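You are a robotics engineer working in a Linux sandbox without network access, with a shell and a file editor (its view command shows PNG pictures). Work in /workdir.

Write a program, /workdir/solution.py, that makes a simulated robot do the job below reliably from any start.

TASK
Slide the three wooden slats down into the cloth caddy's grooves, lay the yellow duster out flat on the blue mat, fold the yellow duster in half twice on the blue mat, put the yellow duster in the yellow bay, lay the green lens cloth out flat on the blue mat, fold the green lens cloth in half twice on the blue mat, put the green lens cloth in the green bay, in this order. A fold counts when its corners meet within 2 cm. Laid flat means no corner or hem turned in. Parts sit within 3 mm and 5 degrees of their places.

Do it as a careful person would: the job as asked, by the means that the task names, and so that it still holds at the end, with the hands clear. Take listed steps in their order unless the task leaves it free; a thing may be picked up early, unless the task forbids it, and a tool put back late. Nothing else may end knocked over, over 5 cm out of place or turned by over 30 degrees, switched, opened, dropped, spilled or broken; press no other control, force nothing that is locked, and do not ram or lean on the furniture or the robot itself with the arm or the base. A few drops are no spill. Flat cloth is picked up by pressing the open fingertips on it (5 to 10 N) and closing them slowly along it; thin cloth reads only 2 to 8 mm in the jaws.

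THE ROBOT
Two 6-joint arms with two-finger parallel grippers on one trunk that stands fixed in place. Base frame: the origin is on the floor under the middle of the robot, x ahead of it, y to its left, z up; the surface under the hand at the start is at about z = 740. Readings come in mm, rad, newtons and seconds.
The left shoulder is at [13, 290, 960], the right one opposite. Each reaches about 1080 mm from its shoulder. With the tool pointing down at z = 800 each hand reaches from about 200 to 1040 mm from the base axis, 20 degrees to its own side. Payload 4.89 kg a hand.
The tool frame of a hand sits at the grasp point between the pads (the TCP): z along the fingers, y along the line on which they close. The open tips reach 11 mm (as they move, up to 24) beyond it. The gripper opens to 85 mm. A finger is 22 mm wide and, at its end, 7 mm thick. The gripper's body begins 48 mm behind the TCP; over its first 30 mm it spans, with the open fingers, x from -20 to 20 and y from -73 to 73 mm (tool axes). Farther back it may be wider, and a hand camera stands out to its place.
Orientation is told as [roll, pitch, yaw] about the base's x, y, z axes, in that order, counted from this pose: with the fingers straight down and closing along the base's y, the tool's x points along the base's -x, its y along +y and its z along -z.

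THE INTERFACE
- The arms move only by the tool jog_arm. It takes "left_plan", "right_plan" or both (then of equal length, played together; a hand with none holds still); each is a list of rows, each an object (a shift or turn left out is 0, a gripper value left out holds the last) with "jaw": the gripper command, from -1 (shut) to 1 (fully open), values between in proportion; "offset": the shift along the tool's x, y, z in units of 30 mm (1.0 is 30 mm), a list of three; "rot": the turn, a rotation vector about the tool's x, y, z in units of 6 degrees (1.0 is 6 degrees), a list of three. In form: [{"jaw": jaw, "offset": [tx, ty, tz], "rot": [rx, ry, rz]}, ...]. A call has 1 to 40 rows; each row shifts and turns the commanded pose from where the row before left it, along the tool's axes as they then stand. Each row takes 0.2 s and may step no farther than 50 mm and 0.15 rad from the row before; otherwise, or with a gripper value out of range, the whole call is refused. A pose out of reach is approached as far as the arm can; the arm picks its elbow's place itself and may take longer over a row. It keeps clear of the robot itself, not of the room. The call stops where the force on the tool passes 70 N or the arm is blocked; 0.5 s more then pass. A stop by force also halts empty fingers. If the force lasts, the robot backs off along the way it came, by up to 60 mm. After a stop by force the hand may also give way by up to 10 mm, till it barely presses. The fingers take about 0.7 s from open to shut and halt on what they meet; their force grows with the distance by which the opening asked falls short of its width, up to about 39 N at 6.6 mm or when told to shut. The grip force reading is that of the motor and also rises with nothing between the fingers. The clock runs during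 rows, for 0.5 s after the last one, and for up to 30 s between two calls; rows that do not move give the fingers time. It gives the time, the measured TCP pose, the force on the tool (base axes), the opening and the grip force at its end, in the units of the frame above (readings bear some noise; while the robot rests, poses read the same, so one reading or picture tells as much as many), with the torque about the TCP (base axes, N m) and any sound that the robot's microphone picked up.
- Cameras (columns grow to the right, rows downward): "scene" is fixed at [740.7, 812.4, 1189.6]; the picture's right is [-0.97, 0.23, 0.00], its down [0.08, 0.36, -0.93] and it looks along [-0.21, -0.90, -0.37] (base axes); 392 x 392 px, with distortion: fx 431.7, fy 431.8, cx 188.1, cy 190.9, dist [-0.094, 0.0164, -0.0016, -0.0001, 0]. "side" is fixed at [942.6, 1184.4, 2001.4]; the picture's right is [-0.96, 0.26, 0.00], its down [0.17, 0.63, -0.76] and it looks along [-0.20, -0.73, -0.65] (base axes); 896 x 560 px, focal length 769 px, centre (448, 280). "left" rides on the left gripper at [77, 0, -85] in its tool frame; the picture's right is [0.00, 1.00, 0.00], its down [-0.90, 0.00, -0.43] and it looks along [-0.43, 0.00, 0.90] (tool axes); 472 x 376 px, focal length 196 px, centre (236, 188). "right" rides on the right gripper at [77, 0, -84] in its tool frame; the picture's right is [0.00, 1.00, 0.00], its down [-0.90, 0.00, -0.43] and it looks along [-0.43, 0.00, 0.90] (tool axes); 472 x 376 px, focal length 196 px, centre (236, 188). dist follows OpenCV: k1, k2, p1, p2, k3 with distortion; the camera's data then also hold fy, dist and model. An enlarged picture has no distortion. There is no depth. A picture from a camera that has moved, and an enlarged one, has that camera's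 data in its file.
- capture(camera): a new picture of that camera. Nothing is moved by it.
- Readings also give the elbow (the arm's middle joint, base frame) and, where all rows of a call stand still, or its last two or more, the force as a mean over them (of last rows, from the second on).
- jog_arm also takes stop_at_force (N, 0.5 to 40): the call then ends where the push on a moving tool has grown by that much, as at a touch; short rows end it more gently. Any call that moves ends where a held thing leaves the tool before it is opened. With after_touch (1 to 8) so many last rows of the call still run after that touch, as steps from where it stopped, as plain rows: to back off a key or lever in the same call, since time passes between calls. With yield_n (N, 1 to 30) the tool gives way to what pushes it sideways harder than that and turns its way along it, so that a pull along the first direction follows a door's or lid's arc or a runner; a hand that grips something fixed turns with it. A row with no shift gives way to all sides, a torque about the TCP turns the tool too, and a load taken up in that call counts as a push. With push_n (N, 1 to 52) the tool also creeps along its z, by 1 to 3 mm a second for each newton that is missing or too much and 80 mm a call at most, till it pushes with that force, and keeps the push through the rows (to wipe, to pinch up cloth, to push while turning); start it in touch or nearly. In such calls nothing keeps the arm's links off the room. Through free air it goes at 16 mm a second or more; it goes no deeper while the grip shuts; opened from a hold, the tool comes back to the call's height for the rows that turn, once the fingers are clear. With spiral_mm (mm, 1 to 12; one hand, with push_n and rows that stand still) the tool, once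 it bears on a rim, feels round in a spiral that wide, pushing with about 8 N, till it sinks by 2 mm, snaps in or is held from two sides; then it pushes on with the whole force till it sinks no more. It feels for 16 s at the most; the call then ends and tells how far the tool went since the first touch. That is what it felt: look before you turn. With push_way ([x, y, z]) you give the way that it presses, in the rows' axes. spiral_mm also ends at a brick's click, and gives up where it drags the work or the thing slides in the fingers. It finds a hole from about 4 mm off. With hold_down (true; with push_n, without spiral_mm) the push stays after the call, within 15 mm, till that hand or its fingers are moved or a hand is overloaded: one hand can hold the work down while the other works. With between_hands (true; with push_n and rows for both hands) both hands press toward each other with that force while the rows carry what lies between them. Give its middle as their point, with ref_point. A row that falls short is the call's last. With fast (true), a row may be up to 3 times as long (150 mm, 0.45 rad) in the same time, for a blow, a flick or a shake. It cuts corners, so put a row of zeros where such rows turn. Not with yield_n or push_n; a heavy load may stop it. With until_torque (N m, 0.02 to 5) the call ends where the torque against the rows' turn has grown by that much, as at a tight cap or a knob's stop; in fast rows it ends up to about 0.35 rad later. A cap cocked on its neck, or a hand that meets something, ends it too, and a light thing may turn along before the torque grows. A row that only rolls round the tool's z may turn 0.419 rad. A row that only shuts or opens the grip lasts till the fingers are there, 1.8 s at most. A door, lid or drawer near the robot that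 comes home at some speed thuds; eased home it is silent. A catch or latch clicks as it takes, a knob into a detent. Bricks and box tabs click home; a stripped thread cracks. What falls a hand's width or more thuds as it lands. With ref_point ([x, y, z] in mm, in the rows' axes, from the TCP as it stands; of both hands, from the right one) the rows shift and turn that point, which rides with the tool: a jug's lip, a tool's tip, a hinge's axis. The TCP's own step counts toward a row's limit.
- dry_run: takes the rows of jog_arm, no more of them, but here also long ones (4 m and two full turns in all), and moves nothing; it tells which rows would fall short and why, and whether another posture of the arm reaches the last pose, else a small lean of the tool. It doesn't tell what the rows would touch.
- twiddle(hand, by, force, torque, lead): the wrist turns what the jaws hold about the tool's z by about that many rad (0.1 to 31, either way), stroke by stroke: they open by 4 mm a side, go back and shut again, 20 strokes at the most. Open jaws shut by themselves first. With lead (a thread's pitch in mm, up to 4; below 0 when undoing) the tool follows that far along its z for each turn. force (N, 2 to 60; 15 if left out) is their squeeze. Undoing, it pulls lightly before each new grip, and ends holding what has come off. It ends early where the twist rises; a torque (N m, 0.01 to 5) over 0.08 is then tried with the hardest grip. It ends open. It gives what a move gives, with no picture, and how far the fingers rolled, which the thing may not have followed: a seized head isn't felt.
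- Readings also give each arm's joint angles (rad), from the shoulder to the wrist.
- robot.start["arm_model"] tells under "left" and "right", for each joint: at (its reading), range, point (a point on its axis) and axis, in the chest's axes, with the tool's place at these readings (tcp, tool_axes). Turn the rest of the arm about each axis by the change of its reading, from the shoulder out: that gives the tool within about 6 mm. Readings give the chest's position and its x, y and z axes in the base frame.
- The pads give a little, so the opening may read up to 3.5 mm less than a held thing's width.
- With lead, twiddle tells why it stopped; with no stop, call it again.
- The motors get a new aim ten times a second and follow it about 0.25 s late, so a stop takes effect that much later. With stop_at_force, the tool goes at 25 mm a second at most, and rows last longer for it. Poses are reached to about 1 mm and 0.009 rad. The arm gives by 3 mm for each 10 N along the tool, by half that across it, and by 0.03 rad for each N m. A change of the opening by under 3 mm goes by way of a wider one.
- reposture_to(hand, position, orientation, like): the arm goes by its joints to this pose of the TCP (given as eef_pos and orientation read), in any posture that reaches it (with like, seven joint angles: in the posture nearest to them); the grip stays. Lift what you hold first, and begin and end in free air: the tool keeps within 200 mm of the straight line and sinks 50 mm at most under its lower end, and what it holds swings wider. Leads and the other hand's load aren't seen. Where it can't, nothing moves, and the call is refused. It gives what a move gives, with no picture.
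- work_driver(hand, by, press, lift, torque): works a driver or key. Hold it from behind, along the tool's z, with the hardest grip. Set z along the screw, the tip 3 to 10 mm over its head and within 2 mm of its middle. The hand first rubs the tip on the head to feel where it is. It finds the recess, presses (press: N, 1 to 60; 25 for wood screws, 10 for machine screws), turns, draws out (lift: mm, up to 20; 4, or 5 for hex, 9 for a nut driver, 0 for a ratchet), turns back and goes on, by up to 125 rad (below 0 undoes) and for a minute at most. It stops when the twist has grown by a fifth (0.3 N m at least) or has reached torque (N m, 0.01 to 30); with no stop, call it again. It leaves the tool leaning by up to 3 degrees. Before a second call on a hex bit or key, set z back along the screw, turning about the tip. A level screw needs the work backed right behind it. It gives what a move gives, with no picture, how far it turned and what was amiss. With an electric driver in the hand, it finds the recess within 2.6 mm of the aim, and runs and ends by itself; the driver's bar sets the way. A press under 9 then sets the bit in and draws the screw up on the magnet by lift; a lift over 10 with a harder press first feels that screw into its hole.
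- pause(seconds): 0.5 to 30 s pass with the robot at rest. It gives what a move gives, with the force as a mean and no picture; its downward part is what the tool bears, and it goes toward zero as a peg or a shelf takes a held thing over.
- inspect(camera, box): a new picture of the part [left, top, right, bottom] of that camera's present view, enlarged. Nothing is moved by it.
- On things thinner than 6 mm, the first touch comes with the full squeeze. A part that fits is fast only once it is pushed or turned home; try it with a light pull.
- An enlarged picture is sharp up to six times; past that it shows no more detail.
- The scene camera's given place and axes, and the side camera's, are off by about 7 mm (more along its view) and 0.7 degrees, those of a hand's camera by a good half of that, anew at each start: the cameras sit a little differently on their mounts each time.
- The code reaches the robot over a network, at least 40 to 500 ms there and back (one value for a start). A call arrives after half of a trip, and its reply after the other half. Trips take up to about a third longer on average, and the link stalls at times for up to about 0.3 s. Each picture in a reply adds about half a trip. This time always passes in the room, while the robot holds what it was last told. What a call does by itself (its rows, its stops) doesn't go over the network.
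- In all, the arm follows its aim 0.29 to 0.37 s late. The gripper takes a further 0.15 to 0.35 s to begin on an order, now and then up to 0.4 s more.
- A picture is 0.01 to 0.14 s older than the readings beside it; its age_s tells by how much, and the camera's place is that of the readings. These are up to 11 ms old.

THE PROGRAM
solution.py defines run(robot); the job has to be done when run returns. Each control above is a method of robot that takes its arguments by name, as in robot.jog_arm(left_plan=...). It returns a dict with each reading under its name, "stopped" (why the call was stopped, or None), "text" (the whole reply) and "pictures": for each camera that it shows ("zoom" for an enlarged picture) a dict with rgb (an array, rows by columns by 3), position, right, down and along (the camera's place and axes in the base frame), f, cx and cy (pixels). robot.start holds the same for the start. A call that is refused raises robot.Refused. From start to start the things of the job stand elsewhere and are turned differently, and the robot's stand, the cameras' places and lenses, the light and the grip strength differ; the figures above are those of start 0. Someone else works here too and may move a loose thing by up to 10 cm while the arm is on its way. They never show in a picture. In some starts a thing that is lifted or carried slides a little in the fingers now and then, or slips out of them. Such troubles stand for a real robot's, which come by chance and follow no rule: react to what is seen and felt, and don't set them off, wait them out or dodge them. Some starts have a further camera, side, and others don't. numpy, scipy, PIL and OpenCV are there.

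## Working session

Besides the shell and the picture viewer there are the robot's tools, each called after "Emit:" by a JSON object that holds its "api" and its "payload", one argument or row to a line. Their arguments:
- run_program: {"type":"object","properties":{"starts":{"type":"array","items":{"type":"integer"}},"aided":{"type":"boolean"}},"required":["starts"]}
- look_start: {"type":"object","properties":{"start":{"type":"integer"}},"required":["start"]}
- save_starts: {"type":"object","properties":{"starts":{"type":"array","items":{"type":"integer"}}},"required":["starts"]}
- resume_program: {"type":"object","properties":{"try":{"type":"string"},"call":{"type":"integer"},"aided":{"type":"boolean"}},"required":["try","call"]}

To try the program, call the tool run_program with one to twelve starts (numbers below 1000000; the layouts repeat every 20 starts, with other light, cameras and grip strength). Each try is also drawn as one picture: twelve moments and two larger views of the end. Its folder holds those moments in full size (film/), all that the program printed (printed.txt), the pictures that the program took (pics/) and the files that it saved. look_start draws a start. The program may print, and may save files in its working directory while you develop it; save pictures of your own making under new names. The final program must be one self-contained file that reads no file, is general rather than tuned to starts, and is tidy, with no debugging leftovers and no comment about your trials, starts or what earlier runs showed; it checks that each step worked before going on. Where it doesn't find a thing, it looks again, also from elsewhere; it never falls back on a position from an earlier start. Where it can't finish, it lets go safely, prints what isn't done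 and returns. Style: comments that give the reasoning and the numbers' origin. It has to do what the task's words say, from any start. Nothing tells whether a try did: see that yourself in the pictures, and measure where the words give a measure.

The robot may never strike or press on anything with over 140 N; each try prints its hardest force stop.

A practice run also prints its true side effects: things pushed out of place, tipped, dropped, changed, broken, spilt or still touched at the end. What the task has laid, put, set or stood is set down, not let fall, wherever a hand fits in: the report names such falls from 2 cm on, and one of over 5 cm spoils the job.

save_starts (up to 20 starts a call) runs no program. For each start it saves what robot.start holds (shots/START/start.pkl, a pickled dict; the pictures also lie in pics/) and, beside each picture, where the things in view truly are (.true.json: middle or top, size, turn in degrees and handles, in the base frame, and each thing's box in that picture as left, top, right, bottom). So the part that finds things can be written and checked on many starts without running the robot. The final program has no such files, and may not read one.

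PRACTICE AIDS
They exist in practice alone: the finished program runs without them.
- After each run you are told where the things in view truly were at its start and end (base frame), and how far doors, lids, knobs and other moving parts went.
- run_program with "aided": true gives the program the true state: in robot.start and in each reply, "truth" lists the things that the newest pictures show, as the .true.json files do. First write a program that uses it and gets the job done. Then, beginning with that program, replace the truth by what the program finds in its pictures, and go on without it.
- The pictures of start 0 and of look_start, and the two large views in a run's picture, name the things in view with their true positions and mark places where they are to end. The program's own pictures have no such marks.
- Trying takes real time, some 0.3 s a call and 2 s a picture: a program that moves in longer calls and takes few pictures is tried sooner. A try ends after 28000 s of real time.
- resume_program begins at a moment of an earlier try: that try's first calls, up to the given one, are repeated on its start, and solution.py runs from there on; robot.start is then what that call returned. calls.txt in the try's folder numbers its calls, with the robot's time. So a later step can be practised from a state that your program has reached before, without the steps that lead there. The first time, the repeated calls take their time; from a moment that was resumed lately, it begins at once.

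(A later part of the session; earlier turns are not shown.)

View /workdir/v/m.png

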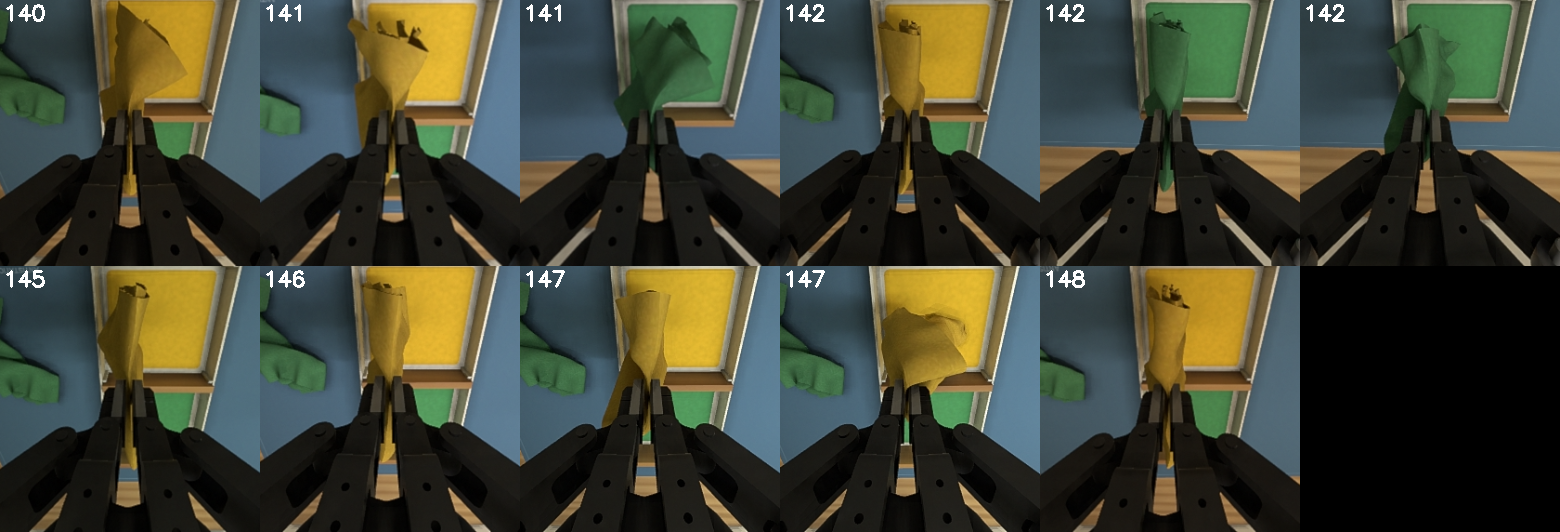

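```bash
cd /workdir && ls && wc -l src/*.py && cat mk.sh && cat src/k_fold.py
```

```text
__pycache__
dev.py
ears.py
ev.py
fake.py
last.sh
lc.sh
lg.sh
lint.py
log.txt
mk.sh
mont.py
pics
probe.pkl
runs
shots
solution.py
src
src_v1
src_v2
src_v3
src_v4
start0
stats.py
t1.py
t10.py
t11.py
t12.py
t13.py
t14.py
t15.py
t16.py
t2.py
t3.py
t4.py
t5.py
t6.py
t7.py
t8.py
t9.py
v
   220 src/a_base.py
   169 src/b_vision.py
   116 src/c_things.py
   169 src/d_arms.py
    97 src/e_site.py
     1 src/exp15.py
    28 src/exp16.py
     6 src/exp17.py
     6 src/exp18.py
    31 src/exp19.py
   196 src/f_slat_sight.py
   353 src/g_slat_work.py
   152 src/h_outline.py
   207 src/i_hold.py
   291 src/j_cloth.py
   300 src/k_fold.py
    93 src/z_trace.py
  2435 total
#!/bin/bash
# ./mk.sh expN : dev build; ./mk.sh final : stripped build
cd /workdir/src
if [ "$1" = final ]; then cat [a-k]_*.py | grep -v '#dev$' > ../solution.py
else cat [a-k]_*.py z_trace.py $1.py > ../solution.py; fi
cd ..; python3 -m py_compile solution.py && python3 lint.py


# ---------------------------------------------------------------- folding and putting away

FOLD_GAP = 38.0                     # a ridge that is high enough for two layers
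CREASE_PITCH = 0.5                  # tips the held crease forward, so that it lies down when let go
MEET = 18.0                         # of the 20 mm within which corners must meet; the rest is the look's error


def is_folded(quad, folds):
    """Whether an outline is that of a cloth folded so often, with its corners together. Corners that
    miss each other across a fold add half of that to the width; along a fold they add all of it."""
    short, long = sorted((quad.sides[0::2], quad.sides[1::2]), key=np.mean)
    across = np.abs(2 * short - CLOTH_SIDE).max()
    along = max(long.max() - CLOTH_SIDE, 0.0) if folds == 1 else np.abs(2 * long - CLOTH_SIDE).max()
    note("folded", folds, quad.sides, quad.corner_gaps, quad.hem_gaps, round(quad.excess), round(quad.skew), "miss", round(math.hypot(across, along)))  #dev
    return (math.hypot(across, along) < MEET and long.min() > CLOTH_SIDE / folds - 16
            and quad.corner_gaps.max() < 11 and quad.hem_gaps.max() < 11 and quad.excess < 7)


class ClothWork(Flattening):
    """The whole job for one cloth."""

    fold_misses = 0

    def crease_nips(self, outline, quad, k, open_end):
        """The two ends of the line that halves hems k and k + 2. `open_end` is the inset and lean at
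        the end where two hems lie loose on each other, if there is one."""
        closing, nips = quad.along[k], []
        for hem in (k, k + 2):
            middle, inward = quad.hem_middle(hem), quad.inward[hem]
            near = outline.rim[np.argsort(np.linalg.norm(outline.rim - middle, axis=1))[:25]]
            inset, lean = open_end[:2] if open_end and inward @ self.ahead > 0 else (SIDE_INSET, None)
            gap, force = open_end[2:4] if open_end else (FOLD_GAP, PINCH_N)
            middle = middle + (open_end[4] if open_end else 0) * closing
            near = outline.rim[np.argsort(np.linalg.norm(outline.rim - middle, axis=1))[:25]]
            nips.append(Nip(middle + (np.median((near - middle) @ inward) + inset) * inward + gap / 2 * closing,
                            closing, inward, gap, force, lean))
            if open_end and open_end[1] == "doze" and inward @ self.ahead > 0:
                nips[-1] = Nip(middle + (np.median((near - middle) @ inward) + inset) * inward, inward, gap=inset + 8, force=force)
        return nips

    def fold_plans(self, outline, quad, open_end):
        """The first fold is laid down turned by some 40 degrees, so that the second one too runs
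        from one hand to the other."""
        if open_end:
            hems, angles = [int(np.argmax(quad.sides[:2]))], (0.0, -0.4, 0.4, -0.8, 0.8)
        else:
            hems, angles = sorted((0, 1), key=lambda k: -abs(quad.along[k, 0])), (-0.7, -0.45, 0.7, 0.0)
        for k in hems:
            half = (quad.sides[k] + quad.sides[k + 2]) / 4
            drop = half - (open_end[2] if open_end else FOLD_GAP) / 2
            for nips, hold in itertools.islice(self.holds_for(self.crease_nips(outline, quad, k, open_end)), 5):
                for angle, forward in itertools.product(angles, (-1, 1)):
                    ahead = forward * way(angle)
                    down = slope(hold.but(angle=angle), self.spot + ahead * (half / 2 - 8), ahead, drop, CREASE_PITCH)
                    path = [hold.at_height(drop + 30)] + down
                    if self.has_room(down[1], hold.span / 2 + SIDE_INSET) and self.possible(between([hold] + path, 2)):
                        yield nips, hold, path, ahead

    def lower_layer_came(self, hand, inset):
        """Fingertips on two loose layers may take the upper one alone. So the hand lifts a little and
        looks under the ridge, where the mat must show; the jaws must read more than one layer's 2.8 mm."""
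        nip = self.nips[hand]
        edge = nip.xy - inset * nip.inward
        self.go([self.hold.at_height(50)], speed=80)
        points = np.array([[at(edge + depth * nip.inward + aside * nip.closing, CLOTH_Z) for aside in np.linspace(-8, 8, 9)]
                           for depth in np.linspace(3, 9, 5)])
        view = self.arms.look(hand, fingers=True)
        share = np.mean(view.classes_at(points) == self.colour)
        keepview(view, points.reshape(-1, 3), "%.2f o%.1f" % (share, self.arms.opening(hand)))  #dev
        note("lying", round(share, 2), self.arms.opening(hand))  #dev
        facing = abs(wrap(self.hold.twist[hand])) < math.pi / 2
        return nip.inward @ nip.closing > 0.9 or self.arms.opening(hand) > 2.9 and (share < 0.3 or not facing)

    def fold(self, outline, quad, open_end=None):
        """Pinches the cloth along the line of the fold and lifts it: the halves hang down face to face with
        their corners together, and are laid down as one. No hem is gripped, so none gets turned in.
        Tells whether it was laid down; the half that leads ends underneath."""
        plan = next(self.fold_plans(outline, quad, open_end), None)
        if plan is None:
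            note("NO FOLD PLAN")  #dev
            return False
        nips, hold, path, ahead = plan
        note("fold", open_end, hold.angle, hold.twist, hold.lean, path[-1].angle, ahead)  #dev
        if not self.take(outline, nips, hold, path):
            return False
        if open_end and (not self.lower_layer_came(max(nips, key=lambda h: nips[h].inward @ self.ahead), open_end[0]) or ABORT[0]):
            self.smooth_out()
            return False
        self.go(path[:2], speed=110)
        self.go(path[2:], speed=100)
        note("LOST") if not self.holding() else None  #dev
        self.near, self.ahead = self.spot, ahead
        self.arms.jaws(dict.fromkeys(nips, 14.0))
        self.go([self.hold.at_height(20), self.hold.at_height(60).but(pitch=0.0)], speed=70)
        return True

    def rehang(self, outline, quad):
        """Hung up by its crease again, a cloth that is folded once falls straight."""
        k = quad.hem_toward(self.ahead)
        if quad.sides[k] < 200:
            return False
        nips = [Nip(tip + 24 * along + 26 * quad.inward[k], quad.inward[k], gap=34.0, force=FIRM_N) for tip, along in quad.ends(k)]
        drop = CLOTH_SIDE / 2 - 18
        for nips, hold in itertools.islice(self.holds_for(nips), 5):
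            forward = -np.sign(quad.inward[k] @ way(hold.angle))
            for angle in (-0.7, -0.45, 0.7, 0.0):
                ahead = forward * way(angle)
                down = slope(hold.but(angle=angle), self.spot + ahead * (CLOTH_SIDE / 4 - 8), ahead, drop, CREASE_PITCH)
                path = [hold.at_height(drop + 30)] + down
                if self.possible(between([hold] + path, 2)):
                    note("rehang", hold.angle, angle, forward)  #dev
                    if not self.take(outline, nips, hold, path):
                        return True
                    self.go(path[:2], speed=110)
                    self.stretch(CLOTH_SIDE)
                    self.go([step.but(span=self.hold.span) for step in path[2:]], speed=100)
                    self.near, self.ahead = self.spot, ahead
                    self.arms.jaws(dict.fromkeys(nips, 14.0))
                    self.go([self.hold.at_height(20), self.hold.at_height(60).but(pitch=0.0)], speed=70)
                    return True
        return False

    def open_out(self, outline, quad):
        """Undoes a poor fold: a light pinch well inside the loose corners takes the top layer alone."""
        k = quad.hem_toward(-self.ahead)
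        nips = [Nip(tip + 25 * along + 58 * quad.inward[k], quad.inward[k], force=5.0) for tip, along in quad.ends(k)]
        note("OPEN OUT")  #dev
        self.hang_and_lay(outline, [(nips, CLOTH_SIDE - 40), (nips[:1], 1.3 * CLOTH_SIDE)])

    def fold_twice(self, outline, quad):
        """Folds the flat cloth. Returns the look at the packet, or None if it must be laid out again."""
        if not self.fold(outline, quad):
            self.fold_misses += 1
            if self.fold_misses % 3 == 0:
                self.turn_over(*self.look(), False)
            return None
        outline, quad = self.look()
        # Leaning, a fingertip presses with its corner, which drives the two hems together.
        for open_end in ((14, 0.3, 38, 10, 0),) * 3:
            if not is_folded(quad, 1):
                break
            laid = self.fold(outline, quad, open_end)
            outline, quad = self.look()
            if laid:
                if is_folded(quad, 2):
                    return outline, quad
                break
        self.open_out(outline, quad)
        return None

    def stow_plans(self, quad, inset):
        """By the middle of the last crease, which holds all layers together: the outer finger comes along
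        the mat and shoves the edge up against the inner one. Then over the bay toward one of the
        caddy's long walls, which are lower than the slats."""
        caddy = self.site.caddy
        bay = caddy.bay(self.colour)
        k = quad.hem_toward(self.ahead)
        nip = Nip(quad.hem_middle(k) + inset * quad.inward[k], quad.inward[k], gap=inset + 8, force=FIRM_N)
        length = (quad.sides[k - 1] + quad.sides[k - 3]) / 2
        drop = length - inset + 8
        # Forth and height: the hem touches down half a length before the bay's middle, and trails.
        stages = ((-45, drop + 75), (-50, drop + 20), (-length / 2, drop + 8), (35 - length / 2, drop - 20), (length / 2 - inset, 10))
        for nips, hold in sorted(self.holds_for([nip]), key=lambda pair: (max(map(abs, pair[1].lean.values())) > 0.2, "left" in pair[0])):
            for lean, ahead, turns in itertools.product((0.0, 0.1, -0.1), (caddy.across, -caddy.across), (0, 1, -1)):
                angle = hold.angle + wrap(heading(-ahead) - hold.angle) + 2 * math.pi * turns
                turned = hold.but(angle=angle, lean=dict.fromkeys(nips, lean))
                path = [hold.at_height(drop + 80)] + [turned.but(middle=at(bay + ahead * forth, FLOOR_Z + height)) for forth, height in stages]
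                path[-1] = path[-1].but(pitch=-0.18)
                if self.possible(between([hold] + path, 3), gap=18):
                    # The pitch makes up for the packet's thickness under the inner finger.
                    yield nips, hold.but(pitch=-0.12), path, ahead, drop

    def bay_points(self, half, cell):
        caddy = self.site.caddy
        steps = np.arange(-half, half + 1, cell)
        xy = caddy.bay(self.colour) + steps[:, None, None] * caddy.along + steps[None, :, None] * caddy.across
        return np.dstack([xy, np.full(xy.shape[:2], FLOOR_Z)])

    def carry_to_bay(self, outline, quad):
        """Tells whether the packet was let go in its bay."""
        caddy, inset = self.site.caddy, STOW_INSET[0]
        self.site.see_caddy((caddy.bay(self.colour) - caddy.middle) @ caddy.along, 300, (self.colour,))
        plan = next(self.stow_plans(quad, inset), None)
        if plan is None:
            raise Trouble("no hand reaches both it and its bay")
        nips, hold, path, ahead, drop = plan
        hand, = nips
        note("stow", inset, hold.angle, hold.twist, hold.lean, path[-1].angle, path[-1].lean)  #dev
        if not self.take(outline, nips, hold, path):
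            return False
        shot(self.arms, hand, "grip", (150, 150, 322, 290))  #dev
        self.go(path[:2], speed=130)
        spy(self.arms, "scene", path[1].middle - UP * 70, 130, "carry")  #dev
        # Liner and cloth have one colour; any other below the hand means that the caddy was moved.
        label = self.arms.look(hand).classes_at(self.bay_points(60, 10))
        over_bay = np.mean(np.isin(label, (self.colour, UNSEEN, OTHER))) > 0.8
        note("over bay", np.bincount(label.ravel(), minlength=7), self.arms.opening(hand))  #dev
        if over_bay:
            self.go(path[2:], speed=80)
        else:
            ahead = self.ahead
            self.go(path[:1] + slope(hold, hold.middle[:2], ahead, drop), speed=100)
        held = self.holding()
        self.arms.jaws({hand: 18.0})
        # Going on a little, the inner finger lays the edge flat that was shoved up.
        self.go([self.hold.but(middle=self.hold.middle + at(ahead * forth, up))
                 for forth, up in ((6, 4), (inset - 12, 18), (inset - 12, 70))], speed=60)
        self.near = self.near if held else None
        return over_bay and held

    def lies_in_bay(self):
        """Nothing of it may show over the walls or the slats, and it must be about as even as a packet is."""
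        caddy = self.site.caddy
        bay = caddy.bay(self.colour)
        view = self.arms.look_at(at(bay, FLOOR_Z), 330, ("right",))
        grid = Grid.around(bay, 130, 1.0)
        points = grid.points(RIM_Z)
        off_middle = np.abs((points[..., :2] - bay) @ np.array([caddy.along, caddy.across]).T).max(axis=-1)
        beyond = opened((view.classes_at(points) == self.colour) & (off_middle > BAY / 2 + 3), 3).sum()
        rumpled = np.mean(shading(view, grid, FLOOR_Z + 8, off_middle < 62)[off_middle < 58] > 2.0)
        keepview(view, np.zeros((0, 3)), "%d %.3f" % (beyond, rumpled), "bay")  #dev
        note("IN BAY", beyond, round(rumpled, 3), true_cloth(self.colour))  #dev
        return beyond < 150 and rumpled < 0.15

    def fetch_from_bay(self):
        """Takes a cloth that came undone in its bay back to the work place."""
        caddy = self.site.caddy
        for aside in (0, 25, -25):
            nip = Nip(caddy.bay(self.colour) + aside * caddy.along + 22 * caddy.across, caddy.across, gap=44.0, force=FIRM_N)
            plans = ((nips, hold, self.lay_path(nips, hold, CLOTH_SIDE, False)) for nips, hold in self.holds_for([nip]))
            nips, hold, plan = next((plan for plan in plans if plan[2] is not None), (None,) * 3)
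            note("FETCH", plan is not None)  #dev
            if plan is not None:
                self.hover(nips, hold.at_height(CADDY_FLOOR + 12), plan[0])
                got = self.pinch()
                if got:
                    self.go(plan[0], speed=130)
                self.let_go()
                if got:
                    self.near = self.spot
                    return
        self.near = None

    def stow(self, outline, quad):
        """Tells whether the packet lies in its bay, folded as it was."""
        for _ in range(3):
            if self.carry_to_bay(outline, quad):
                if self.lies_in_bay():
                    return True
                break
            if self.near is None:
                break
            outline, quad = self.look()
            if not is_folded(quad, 2):
                self.open_out(outline, quad)
                return False
        else:
            return False
        self.fetch_from_bay()
        return False

    def run(self):
        """Whatever goes wrong on the way, the cloth is laid out again and the steps are taken in order."""
        for tries_left in (2, 1, 0):
            try:
                while True:
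                    packet = self.fold_twice(*self.lay_flat())
                    if packet and self.stow(*packet):
                        return
            except Trouble as trouble:  #dev
                note("TROUBLE", trouble)  #dev
                if not tries_left:  #dev
                    raise  #dev
                self.arms.clear_hands()  #dev
                self.near = None  #dev
            except Trouble:
                if not tries_left:
                    raise
                self.arms.clear_hands()
                self.near = None


def run(robot):
    arms = Arms(robot)
    site = Site(arms)
    steps = [("the slats", SlatWork(site)), ("the yellow duster", ClothWork(site, YELLOW)),
             ("the green lens cloth", ClothWork(site, GREEN))]
    try:
        site.locate()
        while steps:
            steps[0][1].run()
            print("Done:", steps.pop(0)[0])
    except Trouble as trouble:
        print(f"Not done: {', '.join(name for name, _ in steps)} ({trouble})")
    try:
        arms.clear_hands()
    except Trouble as trouble:
        print(f"The hands aren't back in their places ({trouble})")
```

```bash
cd /workdir && cat src/h_outline.py src/i_hold.py
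```

```text
# ---------------------------------------------------------------- a cloth's outline

CLOTH_Z = TABLE_Z + 1.5             # the top of one layer
STEP = 2.0                          # an outline has a point every 2 mm


def shading(view, grid, z, inside):
    """Folds show as shading: the slope of log brightness within a mask, in % per mm."""
    rgb, _ = view.sample(view.project(grid.points(z)))
    weight = inside.astype(np.float32)
    light = np.log(rgb[..., :2].sum(axis=-1) + 5) * weight
    light = cv2.GaussianBlur(light, (0, 0), 1.6) / (cv2.GaussianBlur(weight, (0, 0), 1.6) + 1e-4)
    return 100 * np.hypot(*np.gradient(light, grid.cell))


class Corner:
    """A square, sharp corner of an outline: its tip, and the ways in which its two edges leave it."""

    def __init__(self, index, tip, edges, doubt):
        self.index, self.tip, self.edges, self.doubt = index, tip, edges, doubt


class Outline:
    """A cloth as seen from above: a map of it with 1 mm cells, and its rim, anticlockwise."""

    def __init__(self, view, grid, mask, unseen):
        self.grid = grid
        self.view = view  #dev
        self.area = float(mask.sum()) * grid.cell ** 2
        self.middle = grid.xy(np.argwhere(mask).mean(axis=0))
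        self.whole = not (grown(mask, 3) & unseen).any()
        self.depth = ndimage.distance_transform_edt(mask) * grid.cell
        contour = max(cv2.findContours(mask.astype(np.uint8), cv2.RETR_EXTERNAL, cv2.CHAIN_APPROX_NONE)[0], key=len)
        rim = ndimage.gaussian_filter1d(grid.xy(contour[:, 0, ::-1]), 1.5, axis=0, mode="wrap")
        if np.sum(rim[:, 0] * np.roll(rim[:, 1], -1) - rim[:, 1] * np.roll(rim[:, 0], -1)) < 0:
            rim = rim[::-1]
        rim = np.r_[rim, rim[:1]]
        length = np.r_[0, np.cumsum(np.linalg.norm(np.diff(rim, axis=0), axis=1))]
        marks = np.arange(0, length[-1], STEP)
        self.rim = np.stack([np.interp(marks, length, rim[:, k]) for k in (0, 1)], axis=1)
        self.shading = shading(view, grid, CLOTH_Z, self.depth > 3.5) * (self.depth > 5)
        self.corners = self.find_corners()

    def point(self, index):
        return self.rim[np.asarray(index) % len(self.rim)]

    def line(self, index, sense, first, last):
        """The straight line through the rim from `first` to `last` mm on: point, way, worst misfit."""
        points = self.point(index + sense * np.arange(int(first / STEP), int(last / STEP) + 1))
        middle = points.mean(axis=0)
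        along = np.linalg.svd(points - middle, full_matrices=False)[2][0]
        along = along * np.sign(along @ (points[-1] - points[0]))
        return middle, along, float(np.abs((points - middle) @ left_of(along)).max())

    def bend(self, reach):
        """How far the rim turns to the left at each point, between the chords `reach` mm to either side."""
        n = int(reach / STEP)
        ahead, behind = np.roll(self.rim, -n, axis=0) - self.rim, self.rim - np.roll(self.rim, n, axis=0)
        return wrap(np.arctan2(ahead[:, 1], ahead[:, 0]) - np.arctan2(behind[:, 1], behind[:, 0]))

    def unevenness(self, xy, radius):
        i, j = np.rint(self.grid.index(xy)).astype(int)
        n = int(radius / self.grid.cell)
        patch = np.s_[max(i - n, 0):i + n + 1, max(j - n, 0):j + n + 1]
        values = self.shading[patch][self.depth[patch] > 5]
        return float(np.percentile(values, 92)) if values.size > 30 else 9.0

    def find_corners(self):
        """A fold that runs out at the hem makes a corner too, but that is blunt, shaded and
        seldom square: each of these adds to the doubt."""
        bend = self.bend(12)
        peaks = (bend > 0.8) & (bend == ndimage.maximum_filter1d(bend, 11, mode="wrap"))
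        corners = []
        for i in np.flatnonzero(peaks):
            (p, a, off_a), (q, b, off_b) = (self.line(i, sense, 6, 28) for sense in (1, -1))
            angle = math.degrees(math.acos(np.clip(a @ b, -1, 1)))
            if abs(angle - 90) > 25:
                continue
            tip = p + a * np.linalg.solve(np.c_[a, -b], q - p)[0]
            parts = ((angle - 90) / 12, max(norm(tip - self.rim[i]) - 1.5, 0) / 2.5, max(off_a, off_b) / 2.0,
                     self.unevenness(tip + 16 * (a + b), 14) / 2.5)
            corners.append(Corner(int(i), tip, {1: a, -1: b}, norm(parts)))
        return corners

    def smooth_run(self, corner, sense, most):
        """How far the rim goes on from a corner without a kink."""
        bend = np.abs(self.bend(10))
        steps = np.arange(int(14 / STEP), int(most / STEP))
        kinks = np.flatnonzero(bend[(corner.index + sense * steps) % len(bend)] > 0.4)
        return STEP * steps[kinks[0]] + 6 if len(kinks) else most


def find_outline(view, colour, near, mat, caddy):
    """The largest patch of that colour round `near` that lies on the mat and outside the caddy."""
    grid = Grid.around(near, 290, 1.0)
    points = grid.points(CLOTH_Z)
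    label = view.classes_at(points)
    allowed = (mat.room(points) > -60) & (caddy.distance(points) > 0)
    # Seen aslant, the liners show beyond the caddy's walls.
    allowed &= caddy.distance(view.on_level(view.project(points), FLOOR_Z)) > 0
    parts = grid.blobs(opened(closed((label == colour) & allowed, 3), 3), 3000)
    if not parts:
        return None
    border = np.ones(grid.shape, bool)
    border[1:-1, 1:-1] = False
    return Outline(view, grid, ndimage.binary_fill_holes(parts[0]), (label == UNSEEN) | border)


class Quad:
    """The four straight hems that best fit an outline, anticlockwise; hem k runs from corner k to k + 1."""

    def __init__(self, outline):
        rim = outline.rim
        corners = cv2.boxPoints(cv2.minAreaRect(rim.astype(np.float32))).astype(float)
        if left_of(corners[1] - corners[0]) @ (corners[2] - corners[1]) < 0:
            corners = corners[::-1]
        slopes, shifts = (m.reshape(-1, 1) for m in np.meshgrid(np.linspace(-0.2, 0.2, 41), np.arange(-8.0, 36.0)))
        for _ in range(2):
            lines = []
            for a, b in zip(corners, np.roll(corners, -1, axis=0)):
                along, length = unit(b - a), norm(b - a)
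                s, d = (rim - a) @ along, (rim - a) @ left_of(along)
                near = (s > 0) & (s < length) & (d < 0.3 * length)
                off = d[near] - shifts - slopes * (s[near] - length / 2)
                # Cloth can be missing inside a hem's line but can't lie outside it.
                best = np.argmax(np.sum(np.exp(-(off / 2.5) ** 2) - 0.5 * (off < -5), axis=1))
                lines.append(((a + b) / 2 + shifts[best] * left_of(along), unit(along + slopes[best] * left_of(along))))
            corners = np.array([p + a * np.linalg.lstsq(np.c_[a, -b], q - p, rcond=None)[0][0]
                                for (p, a), (q, b) in zip(lines[-1:] + lines[:-1], lines)])
        self.corners, self.middle = corners, corners.mean(axis=0)
        steps = np.roll(corners, -1, axis=0) - corners
        self.sides = np.linalg.norm(steps, axis=1)
        self.along = steps / self.sides[:, None]
        self.inward = np.array([left_of(along) for along in self.along])
        self.skew = float(np.degrees(np.arcsin(np.abs(np.sum(self.along * np.roll(self.along, 1, axis=0), axis=1)).max())))
        # How far the rim stays away from each corner and from each hem, and how far it sticks out.
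        self.corner_gaps = np.array([np.linalg.norm(rim - c, axis=1).min() for c in corners])
        self.hem_gaps = np.array([max(np.linalg.norm(rim - (c + s * step), axis=1).min() for s in np.linspace(0.06, 0.94, 30))
                                  for c, step in zip(corners, steps)])
        self.excess = float(np.max([(c - rim) @ inward for c, inward in zip(corners, self.inward)]))

    def ends(self, k):
        """Hem k's two corners, each with the way along the hem from it."""
        return (self.corners[k], self.along[k]), (self.corners[(k + 1) % 4], -self.along[k])

    def hem_middle(self, k):
        return (self.corners[k % 4] + self.corners[(k + 1) % 4]) / 2

    def hem_toward(self, direction):
        return int(np.argmin(self.inward @ direction))


# ---------------------------------------------------------------- holding cloth

PINCH_GAP = 32.0                    # gathers a ridge 16 mm high
HEM_STRIP = 6.0                     # the cloth under the outer fingertip, which is 7 mm thick
PINCH_N, FIRM_N = 7.0, 10.0         # the task names 5 to 10 N; several layers get the most
SMOOTH_N = 4.0                      # enough for a fingertip to take the cloth along
HOVER = 35.0
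APPROACH_Z = 880.0                  # the fingertips then pass over a heap of cloth and over the caddy
# Empty jaws read 0.3 mm at most and a pinched layer 1.5 mm or more; in between, a mere wisp is held.
HELD, WELL_HELD = 0.6, 1.25
LEANS = (0.0, 0.17, -0.17, 0.3, -0.3, 0.42, -0.42)


class Nip:
    """A place to pinch. The inner finger stays at `xy` and the outer one comes toward it along
    `closing`, so that the rest of the cloth isn't pulled. `inward` is square to the edge being held.
    The hand comes down from `swoop` aside; `lean`, if given, is how far it leans away from its partner."""

    def __init__(self, xy, closing, inward=None, gap=PINCH_GAP, force=PINCH_N, lean=None):
        self.xy, self.closing = np.array(xy, float), unit(closing)
        self.inward = self.closing if inward is None else unit(inward)
        self.gap, self.force, self.lean = gap, force, lean
        self.swoop = np.zeros(2)

    def fingertips(self):
        return self.xy + 3.5 * self.closing, self.xy - (self.gap + 3.5) * self.closing


class Hold:
    """One hand or two on an edge of cloth. The edge is square to `angle`, with the left hand at its
    left end and `middle` between the fingertips. Each hand has a twist from closing along `angle`
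    and a lean that keeps both fingertips level; `pitch` leans both wrists along `angle`."""

    def __init__(self, middle, angle, span, twist, lean, pitch=0.0):
        self.middle, self.angle, self.span = np.array(middle, float), angle, span
        self.twist, self.lean, self.pitch = twist, lean, pitch

    def but(self, **changes):
        return Hold(**{**vars(self), **changes})

    def at_height(self, height):
        return self.but(middle=at(self.middle, TABLE_Z + height))

    def toward(self, goal, s):
        def mix(a, b):
            return {h: mix(a[h], b[h]) for h in a} if isinstance(a, dict) else a + s * (b - a)
        return Hold(**{name: mix(value, vars(goal)[name]) for name, value in vars(self).items()})

    def pose(self, hand):
        """With no twist the camera is on the outside; a lean is toward the camera."""
        outward = self.angle + SIDE[hand] * math.pi / 2
        camera = outward + self.twist[hand]
        axes = tool_axes(camera + math.pi, self.lean[hand] * way(camera))
        return on_tips(self.middle + at(way(outward) * self.span / 2, 0),
                       turn(at(left_of(way(self.angle)), 0) * self.pitch) @ axes)

    def poses(self):
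        return {hand: self.pose(hand) for hand in self.twist}

    def open_poses(self, nips):
        return {hand: self.pose(hand).moved(at(-nip.closing * nip.gap / 2, 0)) for hand, nip in nips.items()}


def between(holds, parts):
    return [a.toward(b, (k + 1) / parts) for a, b in zip(holds, holds[1:]) for k in range(parts)]


class ClothHands:
    """Pinches, carries and lets go of cloth."""

    def __init__(self, site):
        self.site, self.arms = site, site.arms
        self.hold = self.nips = self.outer = self.open_poses = None

    def clear_of_caddy(self, pose, gap):
        """What of the fingers is lower than the caddy's top has to be outside it or inside a bay."""
        caddy = self.site.caddy
        local = np.array([(i * wide, j * (gap / 2 + thick), SHUT_TIP - height)
                          for i in (1, -1) for j in (1, -1) for height, wide, thick in FINGER_SHAPE])
        points = pose.p + local @ pose.axes.T
        outside = (caddy.distance(points) > 6) | (points[:, 2] > FLOOR_Z + SLAT_HIGH + 4)
        bay = min((caddy.bay(YELLOW), caddy.bay(GREEN)), key=lambda middle: norm(middle - pose.p[:2]))
        along, across = np.abs((points[:, :2] - bay) @ np.array([caddy.along, caddy.across]).T).T
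        inside = (along < BAY / 2 - 3) & ((across < BAY / 2 - 2) | (points[:, 2] > RIM_Z + 3))
        return bool(outside.all() or np.all(outside | inside) and caddy.distance(pose.p) < 0)

    def possible(self, holds, gap=PINCH_GAP):
        rolls = {}
        for hold in holds:
            poses = hold.poses()
            for hand, pose in poses.items():
                roll = Posture(hand, pose).roll
                if (not self.arms.can(hand, pose) or abs(roll - rolls.get(hand, roll)) > math.pi
                        or not self.clear_of_caddy(pose, gap)):
                    return False
                rolls[hand] = roll
            if len(poses) == 2 and Posture("left", poses["left"]).gap_to(Posture("right", poses["right"])) < 12:
                return False
        return len(rolls) == 2 or self.arms.best_rest(other(hand), [hold.pose(hand) for hold in holds])[1] > 15

    def holds_for(self, nips):
        """The ways to take these nips that the arms allow, the plainest first: each hand's nip, and the hold."""
        two, options = len(nips) == 2, []
        for hands in ([HANDS, HANDS[::-1]] if two else [("left",), ("right",)]):
            by_hand = dict(zip(hands, nips))
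            line = by_hand["left"].xy - by_hand["right"].xy if two else left_of(nips[0].inward)
            angle = wrap(heading(line) - math.pi / 2)
            if two and abs(angle) > 1.7:    # the arms would cross
                continue
            middle = at(np.mean([nip.xy for nip in nips], axis=0), TABLE_Z)
            for flips in itertools.product((0.0, math.pi), repeat=len(nips)):
                twist = {h: wrap(heading(by_hand[h].closing) - angle, math.pi) + flip for h, flip in zip(hands, flips)}
                allowed = [LEANS[:5 if two else 7] if nip.lean is None else [nip.lean * math.cos(flip)]
                           for nip, flip in zip(nips, flips)]
                for leans in itertools.product(*allowed):
                    hold = Hold(middle, angle, norm(line) * two, twist, dict(zip(hands, leans)))
                    cost = 3 * np.square(leans).sum() + 0.05 * sum(flips)
                    cost += 0.2 * abs(angle) if two else norm(middle - ARM_FOOT[hands[0]]) / 1500
                    options.append((cost, by_hand, hold))
        options.sort(key=lambda option: option[0])
        return ((by_hand, hold) for _, by_hand, hold in options
                if all(self.arms.can(h, pose, pose.at_height(APPROACH_Z)) for h, pose in hold.open_poses(by_hand).items())
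                and self.possible([hold, hold.at_height(80)], 2 * nips[0].gap))

    def go(self, holds, speed, **options):
        """Carries the hold through these. Returns why it stopped, or None."""
        path = between([self.hold] + list(holds), 3)
        self.hold = path[-1]
        return self.arms.move({h: [step.pose(h) for step in path] for h in self.hold.twist}, speed=speed, **options)

    def holding(self, least=HELD):
        return all(self.arms.opening(hand) > least for hand in self.nips)

    def hover(self, nips, hold, path=()):
        self.nips, self.hold = nips, hold
        self.open_poses = hold.open_poses(nips)
        self.outer = {h: -np.sign(pose.axes[:2, 1] @ nips[h].closing) for h, pose in self.open_poses.items()}
        self.arms.travel({h: pose.moved(at(nips[h].swoop, HOVER)) for h, pose in self.open_poses.items()}, APPROACH_Z,
                         gaps={h: nips[h].gap for h in nips}, aside=True,
                         later=[step.pose(h) for step in path for h in nips])

    def press(self, force):
        arms = self.arms
        arms.move({h: pose.raised(4) for h, pose in self.open_poses.items()}, speed=60)
        arms.play({h: [arms.aim[h]] * 3 for h in self.nips}, push_n=force)

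    def work_jaws(self, gaps, force):
        """Takes the jaws through these gaps, pressing down, while the inner fingers stay where they are.
        A ridge that gives way between them is told as a slip, which is no reason to stop."""
        arms = self.arms
        while all(gaps.values()):
            sideways = {h: self.outer[h] * unit(at(arms.aim[h].axes[:, 1], 0)) for h in gaps}
            poses = {h: [arms.aim[h].moved(sideways[h] * (gap - arms.gap[h]) / 2) for gap in gaps[h]] for h in gaps}
            if SLIPPED not in (arms.play(poses, gaps, push_n=force) or ""):
                return
            gaps = {h: rest[arms.row + 1:] for h, rest in gaps.items()}

    def pinch(self):
        """Presses the open fingertips on the cloth, shuts them slowly and lifts a little. Tells whether all hold."""
        force = max(nip.force for nip in self.nips.values())
        self.press(force)
        # The gripper takes a step of under 3 mm by way of a wider opening, so no step is smaller.
        steps = int(min(nip.gap for nip in self.nips.values()) / 3.2)
        self.work_jaws({h: list(np.linspace(nip.gap, 0, steps + 1)[1:]) + [0.0] * 3 for h, nip in self.nips.items()}, force)
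        before = [self.arms.opening(h) for h in self.nips]  #dev
        if self.holding(WELL_HELD):
            self.go([self.hold.but(middle=self.hold.middle + 25 * UP)], speed=80)
        note("pinched", list(self.nips), before, [self.arms.opening(h) for h in self.nips])  #dev
        return self.holding(WELL_HELD)

    def smooth_out(self, spread=0.0):
        """The pinch backward: the outer fingers draw the ridges flat. With `spread` the hands then
        move apart by so much, since a taut hem can't stay turned in."""
        arms = self.arms
        if self.hold.middle[2] > TABLE_Z + 10:
            self.go([self.hold.at_height(6)], speed=80)
        arms.play({h: [arms.aim[h]] * 3 for h in self.nips}, push_n=SMOOTH_N)
        self.work_jaws({h: list(np.linspace(0, nip.gap + 2, 9)[1:]) + [nip.gap + 2] * 2 for h, nip in self.nips.items()}, SMOOTH_N)
        if spread:
            self.draw_apart(spread)
        self.withdraw()

    def draw_apart(self, distance):
        shift = at(left_of(way(self.hold.angle)) * distance / 2, 0)
        self.arms.move({h: self.arms.aim[h].moved(SIDE[h] * shift) for h in HANDS}, speed=20, still=1, push_n=SMOOTH_N)

    def let_go(self):
        self.arms.jaws(dict.fromkeys(self.nips, PINCH_GAP))
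        self.withdraw()

    def withdraw(self):
        """Straight up. Cloth can cling to shut fingertips, so these part on the way."""
        arms = self.arms
        arms.move({h: [arms.aim[h].raised(15), arms.aim[h].raised(70)] for h in self.nips}, speed=100,
                  gaps={h: max(arms.gap[h], 14.0) for h in self.nips})

    def stretch(self, most):
        """Draws the hands apart till the cloth is taut, and eases it by its stretch (about 1 N a mm)."""
        arms = self.arms
        self.go([self.hold.but(span=most)], speed=9, stop_at_force=3)
        left, right = (arms.aim[h].backed(-SHUT_TIP).p for h in HANDS)
        pull = (arms.force("right") - arms.force("left")) @ unit(left - right) / 2
        self.hold = self.hold.but(span=norm(left - right))
        note("stretched", round(self.hold.span), round(pull, 1))  #dev
        self.go([self.hold.but(span=self.hold.span - max(pull, 0.0) - 4)], speed=60)
```

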